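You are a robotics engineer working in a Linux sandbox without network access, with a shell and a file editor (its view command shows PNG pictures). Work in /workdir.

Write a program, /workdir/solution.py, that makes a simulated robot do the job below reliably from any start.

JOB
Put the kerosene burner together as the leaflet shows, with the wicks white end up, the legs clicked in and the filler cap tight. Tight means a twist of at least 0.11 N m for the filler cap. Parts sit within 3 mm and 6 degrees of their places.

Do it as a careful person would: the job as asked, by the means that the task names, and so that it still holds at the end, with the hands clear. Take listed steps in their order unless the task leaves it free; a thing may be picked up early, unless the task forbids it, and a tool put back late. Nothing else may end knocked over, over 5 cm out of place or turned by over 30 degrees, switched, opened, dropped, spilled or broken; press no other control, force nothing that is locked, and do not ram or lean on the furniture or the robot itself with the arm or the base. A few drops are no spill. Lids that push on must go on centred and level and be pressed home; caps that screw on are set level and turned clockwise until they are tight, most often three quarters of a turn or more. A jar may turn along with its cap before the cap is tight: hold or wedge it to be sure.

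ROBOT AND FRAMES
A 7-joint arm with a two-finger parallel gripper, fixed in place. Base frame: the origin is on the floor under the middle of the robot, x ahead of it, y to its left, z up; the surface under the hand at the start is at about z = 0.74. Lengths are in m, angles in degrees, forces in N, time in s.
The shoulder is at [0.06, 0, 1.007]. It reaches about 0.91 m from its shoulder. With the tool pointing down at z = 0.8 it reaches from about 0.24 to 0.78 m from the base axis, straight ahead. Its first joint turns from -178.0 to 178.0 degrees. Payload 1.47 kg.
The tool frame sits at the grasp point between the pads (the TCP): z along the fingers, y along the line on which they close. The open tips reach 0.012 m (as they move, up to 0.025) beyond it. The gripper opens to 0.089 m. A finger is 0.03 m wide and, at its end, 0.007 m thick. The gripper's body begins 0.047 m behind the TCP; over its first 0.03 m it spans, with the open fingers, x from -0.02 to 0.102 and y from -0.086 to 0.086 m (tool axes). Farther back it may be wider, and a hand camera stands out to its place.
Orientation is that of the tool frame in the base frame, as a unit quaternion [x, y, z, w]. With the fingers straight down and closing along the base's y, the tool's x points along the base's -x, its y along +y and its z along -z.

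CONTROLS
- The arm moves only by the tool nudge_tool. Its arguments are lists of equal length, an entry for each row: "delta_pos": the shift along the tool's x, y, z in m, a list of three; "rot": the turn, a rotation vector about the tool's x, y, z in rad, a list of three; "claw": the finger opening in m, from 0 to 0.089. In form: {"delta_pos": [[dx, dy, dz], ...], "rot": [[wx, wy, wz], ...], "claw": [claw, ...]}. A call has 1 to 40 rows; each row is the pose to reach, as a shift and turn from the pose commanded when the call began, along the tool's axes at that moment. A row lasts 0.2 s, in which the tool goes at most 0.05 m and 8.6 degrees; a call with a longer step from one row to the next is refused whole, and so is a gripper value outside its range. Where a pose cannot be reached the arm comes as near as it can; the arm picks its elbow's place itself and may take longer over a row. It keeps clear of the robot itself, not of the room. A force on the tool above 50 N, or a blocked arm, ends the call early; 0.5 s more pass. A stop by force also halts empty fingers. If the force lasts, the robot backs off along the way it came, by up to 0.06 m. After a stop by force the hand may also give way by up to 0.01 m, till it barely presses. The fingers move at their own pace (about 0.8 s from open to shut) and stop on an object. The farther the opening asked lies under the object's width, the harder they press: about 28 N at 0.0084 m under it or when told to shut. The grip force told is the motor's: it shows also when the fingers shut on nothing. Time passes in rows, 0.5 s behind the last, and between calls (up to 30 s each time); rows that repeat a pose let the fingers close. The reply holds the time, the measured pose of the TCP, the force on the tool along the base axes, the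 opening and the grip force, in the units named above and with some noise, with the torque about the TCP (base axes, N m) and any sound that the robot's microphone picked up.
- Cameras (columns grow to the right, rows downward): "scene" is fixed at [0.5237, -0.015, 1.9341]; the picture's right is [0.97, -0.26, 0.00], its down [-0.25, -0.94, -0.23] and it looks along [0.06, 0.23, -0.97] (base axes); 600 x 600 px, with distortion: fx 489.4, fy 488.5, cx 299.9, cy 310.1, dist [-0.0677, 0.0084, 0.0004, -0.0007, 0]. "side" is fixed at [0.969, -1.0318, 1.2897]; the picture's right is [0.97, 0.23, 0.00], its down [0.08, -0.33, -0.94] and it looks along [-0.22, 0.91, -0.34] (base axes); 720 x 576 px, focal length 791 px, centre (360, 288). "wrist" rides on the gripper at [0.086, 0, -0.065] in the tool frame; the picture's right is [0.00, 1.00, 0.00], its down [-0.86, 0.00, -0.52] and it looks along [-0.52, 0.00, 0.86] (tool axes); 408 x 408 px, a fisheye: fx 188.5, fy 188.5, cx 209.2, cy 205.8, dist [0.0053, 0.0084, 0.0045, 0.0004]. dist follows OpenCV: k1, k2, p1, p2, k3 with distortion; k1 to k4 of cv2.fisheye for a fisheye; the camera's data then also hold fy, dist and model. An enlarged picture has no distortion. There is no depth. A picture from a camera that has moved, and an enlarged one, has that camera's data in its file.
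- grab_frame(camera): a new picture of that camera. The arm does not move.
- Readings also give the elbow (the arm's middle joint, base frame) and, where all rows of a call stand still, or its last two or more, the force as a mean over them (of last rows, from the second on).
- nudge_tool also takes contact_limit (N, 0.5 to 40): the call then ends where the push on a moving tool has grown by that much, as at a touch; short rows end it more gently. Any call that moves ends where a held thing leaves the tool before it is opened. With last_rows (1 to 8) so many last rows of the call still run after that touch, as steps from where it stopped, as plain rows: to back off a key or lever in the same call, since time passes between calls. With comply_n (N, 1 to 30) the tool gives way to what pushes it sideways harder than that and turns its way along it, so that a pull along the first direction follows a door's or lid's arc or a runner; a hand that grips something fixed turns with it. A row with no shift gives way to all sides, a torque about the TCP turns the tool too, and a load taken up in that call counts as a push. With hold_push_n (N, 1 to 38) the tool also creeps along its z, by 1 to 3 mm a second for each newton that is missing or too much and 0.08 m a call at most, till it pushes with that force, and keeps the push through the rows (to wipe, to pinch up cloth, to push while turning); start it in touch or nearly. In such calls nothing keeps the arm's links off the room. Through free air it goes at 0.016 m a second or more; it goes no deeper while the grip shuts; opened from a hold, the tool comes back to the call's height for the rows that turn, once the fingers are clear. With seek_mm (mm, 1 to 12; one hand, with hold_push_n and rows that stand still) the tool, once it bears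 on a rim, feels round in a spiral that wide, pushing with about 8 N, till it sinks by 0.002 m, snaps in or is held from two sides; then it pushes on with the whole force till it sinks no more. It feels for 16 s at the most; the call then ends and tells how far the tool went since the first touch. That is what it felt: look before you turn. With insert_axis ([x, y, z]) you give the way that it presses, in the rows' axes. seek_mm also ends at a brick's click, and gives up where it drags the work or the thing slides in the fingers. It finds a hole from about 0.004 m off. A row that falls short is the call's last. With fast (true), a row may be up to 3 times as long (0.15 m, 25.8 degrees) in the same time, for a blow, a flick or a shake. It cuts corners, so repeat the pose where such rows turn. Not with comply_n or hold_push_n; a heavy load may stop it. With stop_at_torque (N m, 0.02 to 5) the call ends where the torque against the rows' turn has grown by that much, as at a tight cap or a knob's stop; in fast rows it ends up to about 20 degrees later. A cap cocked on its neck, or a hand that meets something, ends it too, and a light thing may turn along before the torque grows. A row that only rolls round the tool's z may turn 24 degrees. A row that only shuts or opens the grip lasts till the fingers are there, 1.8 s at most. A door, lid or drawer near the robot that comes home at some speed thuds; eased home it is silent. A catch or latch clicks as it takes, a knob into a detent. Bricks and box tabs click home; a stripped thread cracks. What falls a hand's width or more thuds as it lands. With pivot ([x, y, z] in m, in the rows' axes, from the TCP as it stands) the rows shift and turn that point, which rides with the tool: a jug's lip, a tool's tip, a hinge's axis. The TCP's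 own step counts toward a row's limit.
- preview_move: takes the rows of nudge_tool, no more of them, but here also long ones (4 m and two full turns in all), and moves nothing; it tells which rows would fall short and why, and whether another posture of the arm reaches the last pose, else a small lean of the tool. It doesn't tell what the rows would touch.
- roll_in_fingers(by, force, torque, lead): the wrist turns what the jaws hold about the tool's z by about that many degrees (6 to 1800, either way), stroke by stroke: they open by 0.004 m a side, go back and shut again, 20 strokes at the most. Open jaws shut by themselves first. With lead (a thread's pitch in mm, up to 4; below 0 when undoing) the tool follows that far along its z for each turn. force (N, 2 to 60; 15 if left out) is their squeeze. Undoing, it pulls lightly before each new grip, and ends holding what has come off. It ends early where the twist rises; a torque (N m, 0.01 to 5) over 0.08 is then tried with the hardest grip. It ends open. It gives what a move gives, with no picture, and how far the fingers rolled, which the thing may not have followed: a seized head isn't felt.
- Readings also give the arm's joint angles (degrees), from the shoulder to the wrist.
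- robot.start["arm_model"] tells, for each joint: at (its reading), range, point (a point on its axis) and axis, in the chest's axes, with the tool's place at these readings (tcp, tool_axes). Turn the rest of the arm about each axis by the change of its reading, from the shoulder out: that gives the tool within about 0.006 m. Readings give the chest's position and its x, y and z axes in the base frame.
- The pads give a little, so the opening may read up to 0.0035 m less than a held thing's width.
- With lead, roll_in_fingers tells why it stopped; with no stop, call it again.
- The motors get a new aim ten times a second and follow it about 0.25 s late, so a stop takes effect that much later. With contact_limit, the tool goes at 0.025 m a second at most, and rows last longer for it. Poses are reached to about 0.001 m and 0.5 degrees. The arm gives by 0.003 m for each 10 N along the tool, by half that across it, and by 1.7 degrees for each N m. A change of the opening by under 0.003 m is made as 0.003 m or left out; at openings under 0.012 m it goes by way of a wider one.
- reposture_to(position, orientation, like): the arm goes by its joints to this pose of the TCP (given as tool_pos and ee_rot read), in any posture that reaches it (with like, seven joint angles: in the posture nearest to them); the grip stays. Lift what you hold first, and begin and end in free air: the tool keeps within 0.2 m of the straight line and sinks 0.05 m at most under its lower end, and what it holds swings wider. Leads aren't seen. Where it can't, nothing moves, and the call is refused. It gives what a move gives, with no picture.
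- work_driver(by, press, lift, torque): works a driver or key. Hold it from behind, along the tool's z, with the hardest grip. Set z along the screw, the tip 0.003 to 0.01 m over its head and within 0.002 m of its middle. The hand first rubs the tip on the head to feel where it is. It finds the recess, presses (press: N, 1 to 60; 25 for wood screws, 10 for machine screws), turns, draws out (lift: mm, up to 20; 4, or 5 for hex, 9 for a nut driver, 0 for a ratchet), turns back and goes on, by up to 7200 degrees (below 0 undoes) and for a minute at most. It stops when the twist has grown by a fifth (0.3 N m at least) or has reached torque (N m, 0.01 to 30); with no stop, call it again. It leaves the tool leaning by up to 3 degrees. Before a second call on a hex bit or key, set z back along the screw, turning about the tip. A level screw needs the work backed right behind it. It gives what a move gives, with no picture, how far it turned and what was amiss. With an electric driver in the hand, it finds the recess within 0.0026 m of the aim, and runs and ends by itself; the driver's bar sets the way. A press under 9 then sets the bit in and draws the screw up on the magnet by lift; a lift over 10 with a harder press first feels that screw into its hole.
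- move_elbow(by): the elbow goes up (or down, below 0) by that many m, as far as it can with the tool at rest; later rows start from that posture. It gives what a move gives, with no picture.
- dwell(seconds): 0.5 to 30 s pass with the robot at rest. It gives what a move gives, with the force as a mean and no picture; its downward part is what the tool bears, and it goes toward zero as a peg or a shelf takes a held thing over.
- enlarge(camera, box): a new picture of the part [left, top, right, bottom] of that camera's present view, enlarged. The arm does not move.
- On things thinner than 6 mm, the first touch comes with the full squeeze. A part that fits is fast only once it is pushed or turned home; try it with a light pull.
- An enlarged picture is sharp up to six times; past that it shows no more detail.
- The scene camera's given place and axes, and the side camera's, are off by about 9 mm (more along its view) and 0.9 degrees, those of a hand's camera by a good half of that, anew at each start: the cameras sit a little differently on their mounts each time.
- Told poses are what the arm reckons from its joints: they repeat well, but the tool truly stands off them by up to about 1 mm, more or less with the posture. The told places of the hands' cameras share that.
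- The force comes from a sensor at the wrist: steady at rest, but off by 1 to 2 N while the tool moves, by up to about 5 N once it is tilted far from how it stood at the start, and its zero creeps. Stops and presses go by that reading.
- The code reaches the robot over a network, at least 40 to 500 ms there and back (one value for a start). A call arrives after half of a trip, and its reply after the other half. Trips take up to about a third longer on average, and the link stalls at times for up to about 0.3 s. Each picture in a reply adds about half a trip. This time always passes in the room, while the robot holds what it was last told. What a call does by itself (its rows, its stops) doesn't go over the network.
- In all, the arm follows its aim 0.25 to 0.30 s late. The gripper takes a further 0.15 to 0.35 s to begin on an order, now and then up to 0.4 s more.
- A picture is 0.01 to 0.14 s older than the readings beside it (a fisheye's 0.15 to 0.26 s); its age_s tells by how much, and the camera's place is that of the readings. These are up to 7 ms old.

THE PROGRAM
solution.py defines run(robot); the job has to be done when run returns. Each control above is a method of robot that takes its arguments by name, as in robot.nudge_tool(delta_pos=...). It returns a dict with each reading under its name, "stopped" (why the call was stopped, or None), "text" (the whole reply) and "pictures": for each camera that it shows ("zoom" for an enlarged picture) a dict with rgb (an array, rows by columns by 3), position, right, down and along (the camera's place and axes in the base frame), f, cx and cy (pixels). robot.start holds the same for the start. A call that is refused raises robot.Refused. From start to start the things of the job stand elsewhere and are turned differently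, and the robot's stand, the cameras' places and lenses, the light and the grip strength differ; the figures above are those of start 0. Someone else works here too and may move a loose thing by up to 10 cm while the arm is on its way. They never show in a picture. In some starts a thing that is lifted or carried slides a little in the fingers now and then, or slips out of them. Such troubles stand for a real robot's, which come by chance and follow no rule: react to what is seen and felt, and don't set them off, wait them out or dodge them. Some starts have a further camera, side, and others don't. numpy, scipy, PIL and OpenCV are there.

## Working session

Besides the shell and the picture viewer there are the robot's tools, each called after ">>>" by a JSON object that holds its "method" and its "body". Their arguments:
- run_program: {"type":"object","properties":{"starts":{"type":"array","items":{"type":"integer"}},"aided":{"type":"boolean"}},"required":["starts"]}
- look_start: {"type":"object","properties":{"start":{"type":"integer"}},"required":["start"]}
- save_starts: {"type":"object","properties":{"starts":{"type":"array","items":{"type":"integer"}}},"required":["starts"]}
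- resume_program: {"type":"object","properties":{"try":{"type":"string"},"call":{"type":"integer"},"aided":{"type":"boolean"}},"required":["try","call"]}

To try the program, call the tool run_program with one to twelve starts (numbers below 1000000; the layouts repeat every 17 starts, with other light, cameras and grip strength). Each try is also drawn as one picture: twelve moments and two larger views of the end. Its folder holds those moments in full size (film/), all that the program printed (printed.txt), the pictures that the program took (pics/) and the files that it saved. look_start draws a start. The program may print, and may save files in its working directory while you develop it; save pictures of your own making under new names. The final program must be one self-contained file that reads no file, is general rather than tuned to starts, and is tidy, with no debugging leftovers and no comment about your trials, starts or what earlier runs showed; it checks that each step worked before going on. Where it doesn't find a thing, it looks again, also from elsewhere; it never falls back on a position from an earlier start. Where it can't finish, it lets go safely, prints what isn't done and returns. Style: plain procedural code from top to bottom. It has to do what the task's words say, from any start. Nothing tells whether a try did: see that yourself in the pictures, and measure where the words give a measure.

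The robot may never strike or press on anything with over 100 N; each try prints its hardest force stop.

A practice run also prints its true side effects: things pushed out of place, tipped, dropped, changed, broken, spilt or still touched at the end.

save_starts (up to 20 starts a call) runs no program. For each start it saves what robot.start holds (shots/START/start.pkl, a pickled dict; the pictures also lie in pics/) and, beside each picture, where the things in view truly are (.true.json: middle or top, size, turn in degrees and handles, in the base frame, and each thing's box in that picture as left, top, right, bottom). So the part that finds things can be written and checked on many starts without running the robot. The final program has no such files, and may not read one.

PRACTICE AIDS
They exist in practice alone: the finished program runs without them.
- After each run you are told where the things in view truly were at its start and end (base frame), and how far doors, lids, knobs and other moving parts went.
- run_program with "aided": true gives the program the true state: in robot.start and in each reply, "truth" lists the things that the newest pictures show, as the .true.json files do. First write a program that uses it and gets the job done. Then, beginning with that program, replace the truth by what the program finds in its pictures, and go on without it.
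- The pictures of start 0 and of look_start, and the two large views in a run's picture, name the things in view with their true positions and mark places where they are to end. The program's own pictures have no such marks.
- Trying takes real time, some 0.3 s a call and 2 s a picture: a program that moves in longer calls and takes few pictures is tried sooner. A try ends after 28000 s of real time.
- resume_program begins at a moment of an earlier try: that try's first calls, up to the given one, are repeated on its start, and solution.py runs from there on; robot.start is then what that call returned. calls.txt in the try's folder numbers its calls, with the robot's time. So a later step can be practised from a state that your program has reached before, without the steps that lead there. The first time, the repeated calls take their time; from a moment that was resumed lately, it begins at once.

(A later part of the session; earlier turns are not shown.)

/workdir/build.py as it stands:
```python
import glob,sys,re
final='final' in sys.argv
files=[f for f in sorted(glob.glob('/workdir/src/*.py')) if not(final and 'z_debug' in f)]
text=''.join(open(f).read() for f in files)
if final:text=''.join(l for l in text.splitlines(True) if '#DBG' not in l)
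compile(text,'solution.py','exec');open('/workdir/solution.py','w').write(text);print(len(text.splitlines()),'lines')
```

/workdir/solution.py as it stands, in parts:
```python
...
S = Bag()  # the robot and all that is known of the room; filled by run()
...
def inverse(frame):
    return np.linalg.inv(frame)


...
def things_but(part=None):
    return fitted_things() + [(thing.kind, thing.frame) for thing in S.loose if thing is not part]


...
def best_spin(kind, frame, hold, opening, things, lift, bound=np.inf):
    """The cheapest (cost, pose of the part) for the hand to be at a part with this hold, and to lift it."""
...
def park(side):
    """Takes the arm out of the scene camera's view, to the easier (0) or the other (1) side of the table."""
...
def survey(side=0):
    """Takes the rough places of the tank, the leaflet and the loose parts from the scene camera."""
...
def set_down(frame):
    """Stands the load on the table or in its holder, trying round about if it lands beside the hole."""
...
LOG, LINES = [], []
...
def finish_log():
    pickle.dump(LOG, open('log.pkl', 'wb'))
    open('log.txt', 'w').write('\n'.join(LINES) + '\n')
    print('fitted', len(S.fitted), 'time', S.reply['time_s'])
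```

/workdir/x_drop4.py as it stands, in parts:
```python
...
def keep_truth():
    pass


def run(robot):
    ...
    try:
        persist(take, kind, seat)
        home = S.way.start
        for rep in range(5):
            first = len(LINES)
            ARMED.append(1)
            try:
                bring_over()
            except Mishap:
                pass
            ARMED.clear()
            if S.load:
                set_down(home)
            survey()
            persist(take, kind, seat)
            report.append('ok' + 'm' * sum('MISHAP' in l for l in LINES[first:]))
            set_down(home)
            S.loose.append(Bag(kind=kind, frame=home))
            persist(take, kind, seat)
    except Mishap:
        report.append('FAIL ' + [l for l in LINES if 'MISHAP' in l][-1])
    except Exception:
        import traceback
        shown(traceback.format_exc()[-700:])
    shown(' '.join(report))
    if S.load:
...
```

```bash
cd /workdir; cat src/f_find.py; cat src/z_debug.py
```

```text
# ---------------------------------------------------------------- finding things

SURE, VERY_SURE = 0.48, 0.62  # the share of a thing's edges that must agree with a picture


def table_middle():
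    camera = S.robot.start['pictures']['scene']
    return camera['position'] + camera['along'] * (TABLE_HEIGHT - camera['position'][2]) / camera['along'][2]


def park(side):
    """Takes the arm out of the scene camera's view, to the easier (0) or the other (1) side of the table."""
    if S.tank is not None:
        follow(glide(S.aim, drawn_in(max(S.aim, overhead(S.aim), key=lambda tool: tool[2, 3]))))
    middle = bearing(table_middle())
    angles = sorted([middle + 80 * DEG, middle - 80 * DEG], key=abs)
    for angle in angles[side:] + angles[:side] + [middle]:
        if jump(pose((*(SHOULDER[:2] + polar(0.32, angle)), TABLE_HEIGHT + 0.36), hand_axes(angle))):
            return


def missing():
    """How many parts of each kind are not on the burner yet."""
    return {kind: count - [other for other, _ in S.fitted].count(kind) for kind, count in COUNTS.items()}


def on_burner(part):
    return part.frame[2, 3] > S.table + 0.04 and apart(part.frame, S.tank) < 0.12


def in_range(frame):
    return 0.27 < np.linalg.norm(frame[:2, 3] - SHOULDER[:2]) < 1.1


def survey(side=0):
    """Takes the rough places of the tank, the leaflet and the loose parts from the scene camera."""
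    park(side)
    size = len(S.robot.start['pictures']['scene']['rgb'])
    tile = size // 2 + 10
    tiles = [S.robot.enlarge(camera='scene', box=[x, y, x + tile, y + tile])['pictures']['zoom']
             for x in (0, size - tile) for y in (0, size - tile)]
    S.overview = view = view_of(stitch(tiles))
    keep_scene(view)  #DBG
    view.frame = S.scene_error @ view.frame
    yaws = yaw_of(S.tank) + np.arange(-45, 46, 3) * DEG if S.fitted else None
    tank, board, things = read_overview(view, table_middle(), missing(), yaws)
    view.maps = {}
    if tank is None:
        raise Mishap('the kerosene tank is not in sight')
    if not S.fitted or apart(tank, S.tank) > 0.015:
        S.tank = tank
    S.board = board
    S.loose = [*filter(on_burner, S.loose), *(Bag(kind=kind, frame=frame) for kind, frame in things if in_range(frame))]
    say('survey', [(t.kind, t.frame[:2, 3].round(3).tolist()) for t in S.loose], 'tank', S.tank[:2, 3].round(3))  #DBG


def around(middle, radius, height=0.0):
    return np.concatenate([circle(radius, 12, *middle[:2], S.table + z) for z in (0, height)])


def fit_from_afar(view, tank):
    """Fits the tank in a view whose camera may sit nearer or farther than it is told."""
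    sight_line = view.frame[:3, 3] - carry_points(tank, 0.075 * UP)
    shifts = lattice(*[np.arange(-14, 14.1, 1.4) / 1000] * 2, np.arange(-16, 17, 4) / 1000, 0, 0, 0)
    shifts[:, :3] = shifts[:, :3] * (1, 1, 0) + shifts[:, 2:3] * sight_line / np.linalg.norm(sight_line)
    spins = lattice(*[(-0.001, 0, 0.001)] * 3, 0, 0, np.arange(-10, 10.1, 1) * DEG)
    fits = [locate(view, 'tank', start, spins, freedom=(0.01, 0.01, 0.01, 0.02, 0.02, 0.2), doubt=0)
            for start in search(view, 'tank', tank, shifts, (), pose(tank[:3, 3]), 0.0)]
    return max(fits, key=lambda pair: pair[1], default=(tank, 0.0))


def learn_camera():
    """Looks at the tank from several sides to find both it and the hand camera exactly."""
    rough, first, views, tanks = S.tank, None, [], []
    stances = [(0, 0, 0.21), (-40, 0, 0.15), (-150, -20, 0.19), (-90, 0, 0.16), (0, 30, 0.2), (60, -25, 0.19),
               (110, 0, 0.16)]
    for spin, lean, height in stances * 2:
        axes = hand_axes(bearing(S.tank[:3, 3]) + spin * DEG, lean * DEG)
        goal = drawn_in(pose((*(S.tank[:2, 3] - 0.02 * axes[:2, 0]), S.table + height), axes))
        if first is None:
            jump(goal)
        travel(goal, OPEN)
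        for radius in (0.125, 0.22) if views else (0.2,):
            view = look(around(S.tank[:3, 3], radius, 0.06))
            S.hand_tint = table_tint(view)[:2] if S.hand_tint is None else S.hand_tint
            yaws = yaw_of(S.tank) + np.arange(-9, 10, 3) * DEG * (1 if radius < 0.21 else 4)
            frame = scan(view, SHAPES['tank'], S.tank[:3, 3], radius - 0.08, yaws=yaws)[0][1]
            frame, support = fit_from_afar(view, frame)
            record('cal', view, [('tank', frame)], support)  #DBG
            if support > SURE:
                break
        else:
            continue
        first = frame if first is None else first
        if views and apart(frame, S.tank) > 0.03:
            views, tanks = [], []
        views.append(view)
        tanks.append(frame)
        S.tank = upright(*frame[:2, 3], S.table, yaw_of(frame))
        if len(views) == len(stances):
            break
    if len(views) < 4:
        raise Mishap('the hand camera does not show the kerosene tank')
    mount, tank, supports = calibrate(views, tanks)
    say('mount', (mount[:3, 3] * 1e3).round(1), tank[:3, 3].round(4), np.round(supports, 2))  #DBG
    if np.median(supports) < 0.6:
        raise Mishap('the views of the kerosene tank do not agree')
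    S.mount, S.tank, S.table = mount, tank, tank[2, 3]
    error = (tank if apart(tank, first) < 0.02 else first)[:2, 3] - rough[:2, 3]
    S.scene_error = pose((*error, 0)) @ S.scene_error
    S.overview.frame = S.scene_error @ S.overview.told
    for frame in [S.board] + [thing.frame for thing in S.loose]:
        frame[:3, 3] += (*error, S.table - rough[2, 3])


def floor_of(kind, frame):
    """The height under which a part is hidden in its holder."""
    return S.table + HOLDER_TOP - 0.001 if in_holder(kind, frame) else 0.0


def open_ground(view, things=()):
    """The pixels that show neither the fingers, nor the burner, nor the given things."""
    covers = [hull_points(kind, frame) for kind, frame in [*fitted_things(), *things]]
    if view.tool is None:
        covers.append(board_points(S.board))
    else:
        covers += [carry_points(view.tool, np.stack(np.meshgrid(*zip(low, high)), axis=-1).reshape(-1, 3))
                   for low, high in hand_boxes(view.opening)[:-1]]
    return 1 - np.max([silhouette(view, points) for points in covers], axis=0)


def find_standing(view, kind, middle, span, count, sure=SURE):
    """Up to count poses at which a hand camera's view shows a part of this kind standing on the table."""
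    others = [(other, frame) for other, frame in things_but() if other != kind or frame[2, 3] > S.table + 0.03]
    found = []
    for score, frame in scan(view, SHAPES[kind], middle, span, count + 2, open_ground(view)):
        if score > 0.35 * SHAPES[kind].enough and apart(frame, S.tank) > 0.11 + SHAPES[kind].radius:
            found.append(locate(view, kind, frame, NEARBY, others, floor=floor_of(kind, frame), doubt=0))
    say('  find', kind, [round(float(support), 2) for _, support in found], quiet=True)  #DBG
    frames = []
    for frame, support in sorted(found, key=lambda pair: -pair[1]):
        if support > sure and all(apart(frame, other) > 0.025 for other in frames):
            frames.append(upright(*frame[:2, 3], S.table + SHAPES[kind].foot, yaw_of(frame)))
    return frames[:count]


def find_leaning(view, kind):
    """The pose, in a list, of a rod that was taken but has dropped back and leans in its hole."""
    homes = homes_of(kind)
    if not SHAPES[kind].foot or len(homes) + missing()[kind] <= COUNTS[kind]:
        return []
    frame, support = fit_leaning(view, kind, homes[-1], [thing for thing in things_but() if thing[0] != kind])
    say('  leaning', kind, support, tilt_of(frame) / DEG)  #DBG
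    return [frame] if support > VERY_SURE and tilt_of(frame) * SHAPES[kind].height > 0.012 else []


def find_tumbled(view, kind):
    """The pose, in a list, of a spreader that was dropped and rests on something or lies upside down."""
    if kind != 'spreader' or not homes_of(kind):
        return []
    frame, support = fit_tumbled(view, [thing for thing in things_but() if thing[0] != kind])
    say('  tumbled', support, tilt_of(frame) / DEG, (frame[2, 3] - S.table) * 1e3)  #DBG
    return [frame] if support > VERY_SURE and (tilt_of(frame) > 8 * DEG or frame[2, 3] > S.table + 0.005) else []


def look_around(part):
    """Renews the places of the loose parts near this one; gives those of its own kind that were seen."""
    middle = part.frame[:3, 3]
    view = look(around(middle, 0.11 + SHAPES[part.kind].radius / 2, SHAPES[part.kind].height))
    seen = []
    for kind, count in missing().items():
        old = [thing for thing in S.loose if thing.kind == kind]
        if kind == part.kind or any(apart(thing.frame, part.frame) < 0.22 for thing in old):
            centre = middle if kind == part.kind else np.mean([thing.frame[:3, 3] for thing in old], axis=0)
            frames = find_leaning(view, kind) + find_tumbled(view, kind) if kind == part.kind else []
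            frames += find_standing(view, kind, centre, 0.15, count - len(frames))
            new = [Bag(kind=kind, frame=frame) for frame in frames]
            kept = [thing for thing in old if all(apart(thing.frame, other.frame) > 0.02 for other in new)]
            S.loose = [thing for thing in S.loose if thing.kind != kind] + (new + kept)[:count]
            seen += new
    record('wide ' + part.kind, view, [(thing.kind, thing.frame) for thing in seen])  #DBG
    return [thing for thing in seen if thing.kind == part.kind]


def search_table():
    """Looks the table over with the hand camera for standing parts that the scene camera does not show."""
    stops = [(0.76, side) for side in range(-54, 55, 18)] + [(0.48, side) for side in range(56, -57, -28)]
    for radius, side in stops:
        kinds = [thing.kind for thing in S.loose]
        lacking = {kind: count for kind, count in missing().items() if count > kinds.count(kind)}
        if not lacking:
            return
        heading = bearing(table_middle()) + side * DEG
        spot = np.array([*(SHOULDER[:2] + polar(radius, heading)), S.table])
        travel(drawn_in(raised(overhead(pose(spot, hand_axes(heading))), 0.04)), OPEN)
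        view = look(around(spot, 0.18, 0.07))
        for kind, count in lacking.items():
            for frame in find_standing(view, kind, spot, 0.18, count, VERY_SURE):
                if all(apart(frame, thing.frame) > 0.025 for thing in S.loose):
                    S.loose.append(Bag(kind=kind, frame=frame))
        record('sweep', view, [(thing.kind, thing.frame) for thing in S.loose])  #DBG


def look_closely(part):
    """Measures a loose part from just above; tells whether it is still there."""
    view = look(hull_points(part.kind, part.frame))
    frame, support = locate(view, part.kind, part.frame, NEARBY, things_but(part), basis=pose(part.frame[:3, 3]),
                            floor=floor_of(part.kind, part.frame))
    record('near ' + part.kind, view, [(part.kind, frame)], support, (frame - part.frame)[:3, 3] * 1e3)  #DBG
    if support > SURE:
        part.frame = slid(part.frame, frame)
    return support > (VERY_SURE if SHAPES[part.kind].foot else SURE)


def find_fallen(kind):
    """Seeks a part that has fallen over in the overview, and measures it from both sides with the hand camera."""
    model, others = LYING[kind], things_but()
    free = open_ground(S.overview, [thing for thing in others if thing[0] == 'ring'])
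    for score, rough in scan(S.overview, model, S.tank[:2, 3], 0.75, 3, free):
        say('lying?', kind, score, rough[:2, 3].round(3).tolist())  #DBG
        if score < 0.62 or not in_range(rough):
            continue
        views = []
        for side in (90 * DEG, -90 * DEG):
            spin = np.clip(wrap(yaw_of(rough) + side - bearing(rough[:3, 3])), -140 * DEG, 140 * DEG)
            go_above(pose(rough[:3, 3], hand_axes(bearing(rough[:3, 3]) + spin)), OPEN)
            views.append(look(around(rough[:3, 3], SHAPES[kind].height / 2 + 0.05, 2 * model.radius)))
            if len(views) == 1:
                rough = scan(views[0], coarse(model, 0.0015), rough[:3, 3], 0.05, 1, open_ground(views[0]))[0][1]
                record('lying1 ' + kind, views[0], [], rough[:2, 3].round(3).tolist())  #DBG
        frame, support = fit_lying(views, kind, rough, others)
        record('lying2 ' + kind, views[1], [(kind, frame)], support, tilt_of(frame) / DEG)  #DBG
        if support > 0.33:
            return Bag(kind=kind, frame=frame)
    raise Mishap(f'the {NAMES[kind]} was not found')


def find_tank(view, others=()):
    """Renews the tank's place from a view; tells whether the view shows it."""
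    others = [*things_but()[1:], *others]
    changes = lattice(*[np.arange(-9, 9.1, 1) / 1000] * 2, 0, 0, 0, np.arange(-6, 6.1, 1.5) * DEG)
    frame, support = fit([view], 'tank', S.tank, others, (0.002, 0.002, 0.0003, 0.001, 0.001, 0.02))
    if support < 0.7:
        frame, support = locate(view, 'tank', frame, changes, others)
    if support < SURE:
        yaws = yaw_of(S.tank) + np.arange(-45, 46, 3) * DEG
        rough = scan(view, SHAPES['tank'], S.tank[:3, 3], 0.12, yaws=yaws)[0][1]
        frame, support = locate(view, 'tank', rough, changes, others)
    S.note = f'tank {support:.2f} {((frame - S.tank)[:2, 3] * 1e3).round(1)} {wrap(yaw_of(frame) - yaw_of(S.tank)) / DEG:.1f}'  #DBG
    if support > SURE:
        S.tank = upright(*frame[:2, 3], S.table, yaw_of(frame))
    return support > SURE


def measure_load(view):
    """Renews how a wide part sits in the fingers, in which it may have slid or sagged."""
    kind = S.load[0]
    frame = S.at @ S.way.grip
    basis = upright(*carry_points(S.at, (tip_depth(view.opening) - 0.008) * UP), heading_of(S.at))
    slides, shifts = np.arange(-HANDLING[kind].depth, 0.001, 0.0007), np.arange(-2, 2.1, 0.5) / 1000
    sags = np.arange(-3, 3.1, 1) * DEG, np.arange(-8, 8.1, 1) * DEG * (2 if kind == 'ring' else 1)
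    changes = [lattice(shifts, shifts, slides, 0, 0, 0), lattice(0, shifts[2:7:2], slides, *sags, 0)]
    if HANDLING[kind].wall:
        changes.append(lattice(0, shifts[2:7:2], (-0.0014, 0), *sags, np.arange(-10, 10.1, 1.25) * DEG))
    changes, swing = np.concatenate(changes), 0.05 if HANDLING[kind].wall else 0.02 if kind == 'ring' else 1e-4
    freedom = (0.001, 0.001, 0.002, 0.01, 0.01, swing)
    best, support = locate(view, kind, frame, changes, things_but(), freedom, basis, doubt=0.1)
    change = inverse(basis) @ best @ inverse(frame) @ basis  #DBG
    S.note += f' load {support:.2f} {(change[:3, 3] * 1e3).round(1)} {(turn_vector(change[:3, :3]) / DEG).round(1)}'  #DBG
    if support > 0.4:
        S.load = kind, inverse(S.at) @ best


def find_on_seat(kind, seat):
    """The pose of a part that was let go on its seat, or None if it is not seen there."""
    grip, frame = HANDLING[kind], S.tank @ seat
    view = look(hull_points(kind, frame))
    nearby = np.arange(-6, 6.1, 1) / 1000
    changes = lattice(nearby, nearby, np.arange(0, grip.entry - seat[2, 3] + 0.002, 0.002), 0, 0, 0)
    found, support = locate(view, kind, frame, changes, things_but(), (0.002, 0.002, 0.002, 0.03, 0.03, 0.01),
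                            floor=S.table + grip.entry if SHAPES[kind].foot else 0.0, doubt=0.15)
    record('seat ' + kind, view, [(kind, found)], support, (found - frame)[:3, 3] * 1e3, tilt_of(found) / DEG)  #DBG
    return found if support > 0.4 else None


LOG, LINES = [], []
np.set_printoptions(precision=3, suppress=True, linewidth=200)


def say(*words, quiet=False):
    text = ' '.join(f'{w:.2f}' if isinstance(w, float) else str(w.round(1)) if isinstance(w, np.ndarray) and abs(w).max() > 1.5 else str(w) for w in words)
    LINES.append(f"[{S.reply.get('time_s', 0):.0f}] {text}" if hasattr(S, 'reply') else text)


def keep_shot(reply):
    S.shot = reply


def keep_scene(view):
    LOG.append(dict(tag='scene', view=dict(vars(view), tones=None, maps={}, image=cv2.imencode('.png', view.image.round().clip(0, 255).astype(np.uint8))[1]),
                    error=S.scene_error, table=S.table, fitted=list(S.fitted), tank=S.tank, time=S.reply['time_s']))
    say(f'#{len(LOG) - 1}', 'scene')


def keep_truth():
    view = look(around(S.at[:3, 3], 0.3))
    record('mishap', view, [])


def record(tag, view, items, *words):
    pic = dict(S.shot['pictures']['zoom'])
    pic['rgb'] = cv2.imencode('.png', pic['rgb'])[1]
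    LOG.append(dict(tag=tag, pic=pic, tool=view.tool, gap=view.opening, items=items, mount=S.mount, table=S.table, tint=S.hand_tint,
                    tank=S.tank, board=S.board, fitted=list(S.fitted), loose=[(t.kind, t.frame) for t in S.loose], load=S.load,
                    truth=S.shot.get('truth'), taken=getattr(S, 'taken', None), aim=S.aim, q=S.reply['joint angles'], time=S.reply['time_s']))
    say(f'#{len(LOG) - 1}', tag, *words)


def finish_log():
    pickle.dump(LOG, open('log.pkl', 'wb'))
    open('log.txt', 'w').write('\n'.join(LINES) + '\n')
    print('fitted', len(S.fitted), 'time', S.reply['time_s'])
```

```bash
cd /workdir; cat src/a_head.py src/d_motion.py
```

```text
"""Puts the kerosene burner together in the leaflet's order.

The scene camera gives the rough places. The hand camera, calibrated on the tank,
measures each part on the table, in the fingers and on its seat by fitting the
part's outline to the picture. Lengths are in m, angles in rad, poses are 4 x 4.
"""
import pickle, os  #DBG
from functools import lru_cache
from types import SimpleNamespace as Bag

import cv2
import numpy as np
from scipy.optimize import least_squares
from scipy.spatial.transform import Rotation

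DEG = np.pi / 180
UP = np.array([0.0, 0.0, 1.0])
SHOULDER = np.array([0.06, 0.0, 1.007])
TABLE_HEIGHT = 0.74

S = Bag()  # the robot and all that is known of the room; filled by run()


class Mishap(Exception):
    """A step did not go as meant and has to be begun again."""


# ---------------------------------------------------------------- geometry

def turn(vector):
    return Rotation.from_rotvec(vector).as_matrix()


def turn_vector(axes):
    return Rotation.from_matrix(axes).as_rotvec()


def pose(position=(0, 0, 0), axes=np.eye(3)):
    matrix = np.eye(4)
    matrix[:3, :3], matrix[:3, 3] = axes, position
    return matrix


def upright(x, y, z, yaw=0.0):
    return pose((x, y, z), turn(yaw * UP))


def raised(frame, by):
    return pose(frame[:3, 3] + by * UP, frame[:3, :3])


def carry_points(frame, points):
    return np.asarray(points) @ frame[:3, :3].T + frame[:3, 3]


def inverse(frame):
    return np.linalg.inv(frame)


def wrap(angle):
    return (angle + np.pi) % (2 * np.pi) - np.pi


def polar(radius, angle):
    return radius * np.cos(angle), radius * np.sin(angle)


def bearing(point):
    return np.arctan2(point[1] - SHOULDER[1], point[0] - SHOULDER[0])


def yaw_of(frame):
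    return np.arctan2(frame[1, 0], frame[0, 0])


def tilt_of(frame):
    return np.arccos(np.clip(frame[2, 2], -1, 1))


def apart(first, second):
    """Distance between two poses, seen from above."""
    return np.linalg.norm(first[:2, 3] - second[:2, 3])


def slid(old, new):
    """The old pose, shifted and turned on the table as far as the new one is."""
    spin = turn_vector(new[:3, :3] @ old[:3, :3].T)[2]
    return pose((*new[:2, 3], old[2, 3]), turn(spin * UP) @ old[:3, :3])


def circle(radius, count, x=0.0, y=0.0, z=0.0):
    dx, dy = polar(radius, (np.arange(count) + 0.5) * 2 * np.pi / count)
    return np.column_stack([x + dx, y + dy, np.full(count, z)])




# ---------------------------------------------------------------- the arm and the room

OPEN = 0.089
LEAST_SPARE = 0.008


def hand_axes(heading, lean=0.0):
    """Fingers down and the camera's side towards heading; lean lifts that side."""
    return turn(heading * UP) @ np.diag([1.0, -1.0, -1.0]) @ turn((0, lean, 0))


def heading_of(tool):
    return np.arctan2(tool[0, 1], -tool[1, 1])


def swivel(tool):
    """The hand's heading against the arm's; the last joint takes it up."""
    return wrap(heading_of(tool) - bearing(tool[:3, 3]))


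def wrist_of(tool):
    """The middle of the wrist joint in the tool frame, and the way from there to the shoulder."""
    way = tool[:3, :3].T @ (SHOULDER - tool[:3, 3]) + 0.2468 * UP
    offset = 0.076 * np.array([way[0], way[1], 0]) / np.hypot(way[0], way[1])
    return offset - 0.2468 * UP, way - offset


def spare(tool):
    """How much farther the arm could stretch."""
    return 0.649 - np.linalg.norm(wrist_of(tool)[1])


def wrist_bend(tool):
    """How far the hand is bent down or aside against the forearm; below 0 the wrist would have to flip."""
    way = -tool[:3, :3] @ wrist_of(tool)[1]
    length, outwards = np.linalg.norm(way), np.arctan2(way[1], way[0])
    slope = (np.arccos(-way[2] / length) - 12.7 * DEG
             - np.arccos(np.clip((length ** 2 + 0.3513 ** 2 - 0.2977 ** 2) / (2 * length * 0.3513), -1, 1)))
    x, y, z = tool[:3, 2] @ turn(outwards * UP)
    return -x * np.cos(slope) - z * np.sin(slope) + 0.3 * abs(y)


@lru_cache
def hand_points(opening):
    """Points all over the hand and its camera, in the tool frame."""
    points = []
    for low, high in [*hand_boxes(opening), np.array([(0.025, -0.02, -0.12), (0.104, 0.02, -0.05)])]:
        counts = (high - low) / (0.006 if high[2] > -0.03 else 0.011)
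        grid = np.stack(np.meshgrid(*map(np.linspace, low, high, counts.astype(int) + 2)), axis=-1).reshape(-1, 3)
        points.append(grid[((grid == low) | (grid == high)).any(axis=1)])
    return np.concatenate(points)


def body_points(tool, opening):
    """The hand and the wrist as balls: their middles and radii."""
    wrist = wrist_of(tool)[0]
    side = np.cross(UP, wrist) / 0.076 * 0.04
    balls = np.array([-0.18 * UP, -0.24 * UP, wrist + side, wrist - side])
    hand = hand_points(round(opening, 3))
    return carry_points(tool, np.concatenate([hand, balls])), np.repeat([0, 0.05], [len(hand), len(balls)])


def fitted_things():
    return [('tank', S.tank)] + [(kind, S.tank @ seat) for kind, seat in S.fitted]


def things_but(part=None):
    return fitted_things() + [(thing.kind, thing.frame) for thing in S.loose if thing is not part]


def pillars(things, holder_radius=0.03):
    """Things and holders as upright tubes (x, y, inner radius, outer radius, top); only the ring counts as hollow."""
    rows = []
    for kind, frame in things:
        for x, y, inner, outer, low, high in SHAPES[kind].drums:
            ends = carry_points(frame, np.linspace((x, y, low), (x, y, high), 1 if tilt_of(frame) < 0.1 else 6)[::-1])
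            if tilt_of(frame) < 0.1:
                rows.append((*ends[0, :2], inner * (kind == 'ring'), outer, frame[2, 3] + high))
            else:
                rows += [(*end[:2], 0, outer, end[2] + outer * np.sin(tilt_of(frame))) for end in ends]
    holes = [frame for kind, frame in S.homes + things if in_holder(kind, frame)]
    return np.array(rows + [(*frame[:2, 3], 0, holder_radius, S.table + HOLDER_TOP) for frame in holes])


def homes_of(kind):
    """The places from which parts of this kind were taken."""
    return [frame for other, frame in S.homes if other == kind]


def in_holder(kind, frame):
    return SHAPES[kind].foot > 0 and tilt_of(frame) < 0.5 and frame[2, 3] < S.table + HOLDER_TOP


def gaps(points, radii, tubes):
    """The least distance between the balls and each of the tubes."""
    low = points[:, 2] - radii < tubes[:, 4].max() + 0.03
    if not low.any():
        return np.full(len(tubes), 0.03)
    points, radii = points[low, None], radii[low, None]
    out = np.hypot(points[..., 0] - tubes[:, 0], points[..., 1] - tubes[:, 1])
    aside = np.maximum(out - tubes[:, 3], np.where(tubes[:, 2] > 0, tubes[:, 2] - out, -1))
    above = points[..., 2] - tubes[:, 4]
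    gap = np.hypot(np.maximum(aside, 0), np.maximum(above, 0)) + np.minimum(np.maximum(aside, above), 0)
    return (gap - radii).min(axis=0)


def board_gap(points, radii=0.0):
    x, y, z = carry_points(inverse(S.board), points).T
    face = (z * BOARD_BACK - y * BOARD_TOP) / np.hypot(BOARD_BACK, BOARD_TOP)
    return (np.max([abs(x) - BOARD_HALF, face, z - BOARD_TOP], axis=0) - radii).min()


def load_points(tool, load):
    """The hand's points and those of the load (kind, pose in the tool frame), if there is one."""
    points = carry_points(tool, hand_points(0.03))
    return points if load is None else np.concatenate([points, hull_points(load[0], tool @ load[1])])


def overhead(tool, load=None):
    """The same pose at the height at which hand and load pass over everything on the table."""
    tallest = max(S.table + SHAPES['leg'].height, pillars(things_but())[:, 4].max())
    return raised(tool, tallest + (0.028 if load else 0.02) - load_points(tool, load)[:, 2].min())


def drawn_in(tool, load=None):
    """The pose drawn towards the shoulder till it is within reach and clear of the leaflet."""
    tool = tool.copy()
    while spare(tool) < LEAST_SPARE - 0.001 or board_gap(load_points(tool, load)) < 0.02:
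        if np.linalg.norm(tool[:2, 3] - SHOULDER[:2]) < 0.3:
            break
        tool[:2, 3] -= polar(0.004, bearing(tool[:3, 3]))
    return tool


# ---------------------------------------------------------------- moving

def note(reply):
    S.reply = reply
    if 'heard' in reply['text']: say('HEARD', [row for row in reply['text'].split('\n') if row.startswith('heard')])  #DBG
    S.at = pose(reply['tool_pos'], Rotation.from_quat(reply['ee_rot']).as_matrix())


def between(start, goal, share):
    change = turn_vector(start[:3, :3].T @ goal[:3, :3])
    return pose(start[:3, 3] + share * (goal[:3, 3] - start[:3, 3]), start[:3, :3] @ turn(share * change))


def line(start, goal, step=0.045, swing=8 * DEG):
    """Even rows from one pose to another."""
    change = inverse(start) @ goal
    count = int(max(np.linalg.norm(change[:3, 3]) / step, np.linalg.norm(turn_vector(change[:3, :3])) / swing)) + 1
    return [between(start, goal, (k + 1) / count) for k in range(count)]


def eased(count):
    return (1 - np.cos(np.linspace(0, np.pi, count + 1)[1:])) / 2


def glide(start, goal):
    """Rows from one pose to another that start and end gently."""
    return [between(start, goal, share) for share in eased(len(line(start, goal, 0.022, 5 * DEG)) + 1)]


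def follow(path, claw=None, **options):
    """Takes the tool through the poses, one a row; tells whether it was stopped or fell short on the way."""
    S.claw = S.claw if claw is None else claw
    path = [row for start, goal in zip([S.aim] + path, path) for row in line(start, goal)]
    for first in range(0, len(path), 40):
        part = path[first:first + 40]
        rows = [inverse(S.aim) @ goal for goal in part]
        note(S.robot.nudge_tool(delta_pos=[row[:3, 3].tolist() for row in rows],
                                rot=[turn_vector(row[:3, :3]).tolist() for row in rows],
                                claw=[float(S.claw)] * len(rows), **options))
        short = 'out of reach' in S.reply['text']
        if short:
            S.aim = S.at.copy()
            say('SHORT', [row for row in S.reply['text'].splitlines() if 'out of reach' in row])  #DBG
        elif S.reply['stopped']:
            way = [between(start, goal, share) for start, goal in zip([S.aim] + part, part)
                   for share in np.linspace(0, 1, 20)]
            S.aim = min(way, key=lambda point: np.linalg.norm((point - S.at)[:3] * (0.05, 0.05, 0.05, 1)))
            if np.linalg.norm(S.aim[:3, 3] - S.at[:3, 3]) > 0.004:
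                S.aim = S.at.copy()
            if 'asked' not in S.reply['stopped']: say('STOPPED', S.reply['stopped'][:170])  #DBG
        else:
            S.aim = part[-1]
        if S.load and (S.reply['finger_gap'] < 0.4 * S.way.hold.width or 'left the tool' in str(S.reply['stopped'])):
            kind, S.load = S.load[0], None
            raise Mishap(f'the {NAMES[kind]} slipped out of the fingers')
        if short or S.reply['stopped']:
            return True
    return False


def go(path, claw=None):
    """Follows a path through free air and comes to rest at its end."""
    if follow(path + path[-1:], claw) or np.linalg.norm((S.at - S.aim)[:3, 3]) > 0.008:
        raise Mishap('the arm did not get where it was sent')


def move(goal, claw=None):
    go(glide(S.aim, goal), claw)


def feel(goal, limit, step=0.004):
    """A slow straight move that ends at a touch; tells whether there was one."""
    return follow(line(S.aim, goal, step, 2 * DEG) + [goal], contact_limit=limit)


def set_fingers(opening):
    follow([S.aim] * 2, opening)


def travel(goal, claw=None):
    """Up, round the shoulder over everything on the table, and down to the goal."""
    start, end = (max(tool, overhead(tool, S.load), key=lambda frame: frame[2, 3]) for tool in (S.aim, goal))
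    if start is not S.aim and S.aim[2, 3] < start[2, 3] - 0.002:
        move(drawn_in(start, S.load) if spare(start) < LEAST_SPARE - 0.001 else start)
    first, last = (np.array([np.linalg.norm(tool[:2, 3] - SHOULDER[:2]), bearing(tool[:3, 3]), tool[2, 3],
                             swivel(tool), *turn_vector(hand_axes(heading_of(tool)).T @ tool[:3, :3])])
                   for tool in (S.aim, end))
    change = last - first
    count = max(np.linalg.norm(change[:3] * (1, max(first[0], last[0]), 1)) / 0.025,
                np.hypot(change[1] + change[3], np.linalg.norm(change[4:])) / (5 * DEG))
    path = []
    for share in eased(int(count) + 2):
        radius, angle, height, spin, *tilt = first + share * change
        place = SHOULDER[:2] + polar(radius, angle)
        path.append(drawn_in(pose((*place, height), hand_axes(angle + spin) @ turn(tilt)), S.load))
    go(path + glide(path[-1], goal), claw)


def jump(goal):
    """Goes by the joints to a pose in free air, elbow up; this also sets the commanded pose anew."""
    like = np.degrees([bearing(goal[:3, 3]), 0, 0, 80 * DEG, 0, 80 * DEG, -swivel(goal)])
    joints = S.reply['joint angles']
    if abs(joints[2]) < 30:
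        like[1::2] = joints[1::2]
    try:
        note(S.robot.reposture_to(position=goal[:3, 3].tolist(), like=like.tolist(),
                                  orientation=Rotation.from_matrix(goal[:3, :3]).as_quat().tolist()))
    except S.robot.Refused as refusal:  #DBG
        say('refused', refusal)  #DBG
        return False  #DBG
    except S.robot.Refused:
        return False
    S.aim = S.at.copy() if S.reply['stopped'] else goal
    return not S.reply['stopped']


def go_above(tool, claw=None):
    """Goes high above a pose and sets the arm's posture anew."""
    above = drawn_in(overhead(tool, S.load), S.load)
    travel(above, claw)
    jump(above)


def unleaned(tool):
    return pose(tool[:3, 3], hand_axes(heading_of(tool)))


def look(points):
    """An enlarged view from the hand camera that takes in the points."""
    lens = S.robot.start['pictures']['wrist']
    local = carry_points(inverse(S.at @ S.camera @ S.mount), points)
    flat = np.clip(local[:, :2] / np.maximum(local[:, 2:], 0.02), -1.3, 1.3)
    half = max(np.ptp(flat, axis=0).max() / 2, 0.19)
    corners = (flat.max(axis=0) + flat.min(axis=0)) / 2 + half * np.array([(-1, -1), (1, -1), (1, 1), (-1, 1)])
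    slope = np.linalg.norm(corners, axis=1, keepdims=True) + 1e-9
    u, v = ((lens['cx'], lens['cy']) + lens['f'] * corners * np.arctan(slope) / slope).T
    box = np.clip([u[0] + u[3], v[0] + v[1], u[1] + u[2], v[2] + v[3]], 0, 2 * len(lens['rgb'])) / 2
    reply = S.robot.enlarge(camera='wrist', box=[int(edge) for edge in box])
    keep_shot(reply)  #DBG
    return view_of(reply['pictures']['zoom'], S.at, S.reply['finger_gap'])
```

```bash
cd /workdir; python3 - <<'E'
s=open('x_drop4.py').read()
s=s.replace('''def keep_truth():
    pass
''','''def keep_truth():
    pass


def put_home(home):
    cost, end = best_spin('spreader', home, inverse(S.way.grip) if 0 else S.way.hold.tool, 0.024, things_but(), 0.05)
    set_down(end if end is not None else S.way.start)
    return end if end is not None else S.way.start
''')
s=s.replace('''            if S.load:
                set_down(home)
            survey()''','''            if S.load:
                put_home(home)
            survey()''')
s=s.replace('''            set_down(home)
            S.loose.append(Bag(kind=kind, frame=home))
''','''            if any('rising' in l for l in LINES[first:]): report[-1] += 'R'
            if any('tumbled' in l for l in LINES[first:]): report[-1] += '(' + [l for l in LINES[first:] if 'tumbled' in l][0].split('tumbled')[1] + ')'
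            S.loose.append(Bag(kind=kind, frame=put_home(home)))
''')
s=s.replace('''    except Mishap:
        report.append('FAIL ' + [l for l in LINES if 'MISHAP' in l][-1])''','''    except Mishap as e:
        report.append('FAIL ' + str(e) + ([''] + [l for l in LINES if 'MISHAP' in l])[-1])''')
s=s.replace('''    if S.load:
        set_down(home)
    park(0)
    finish_log()''','''    try:
        if S.load:
            put_home(home)
        park(0)
    except Mishap:
        pass
    finish_log()''')
open('x_drop4.py','w').write(s)
E
python3 build.py; cat x_drop4.py >> solution.py; echo -e "\nSEED = 0" >> solution.py; python3 -c "compile(open('solution.py').read(),'s','exec')"
```

```text
1993 lines
```

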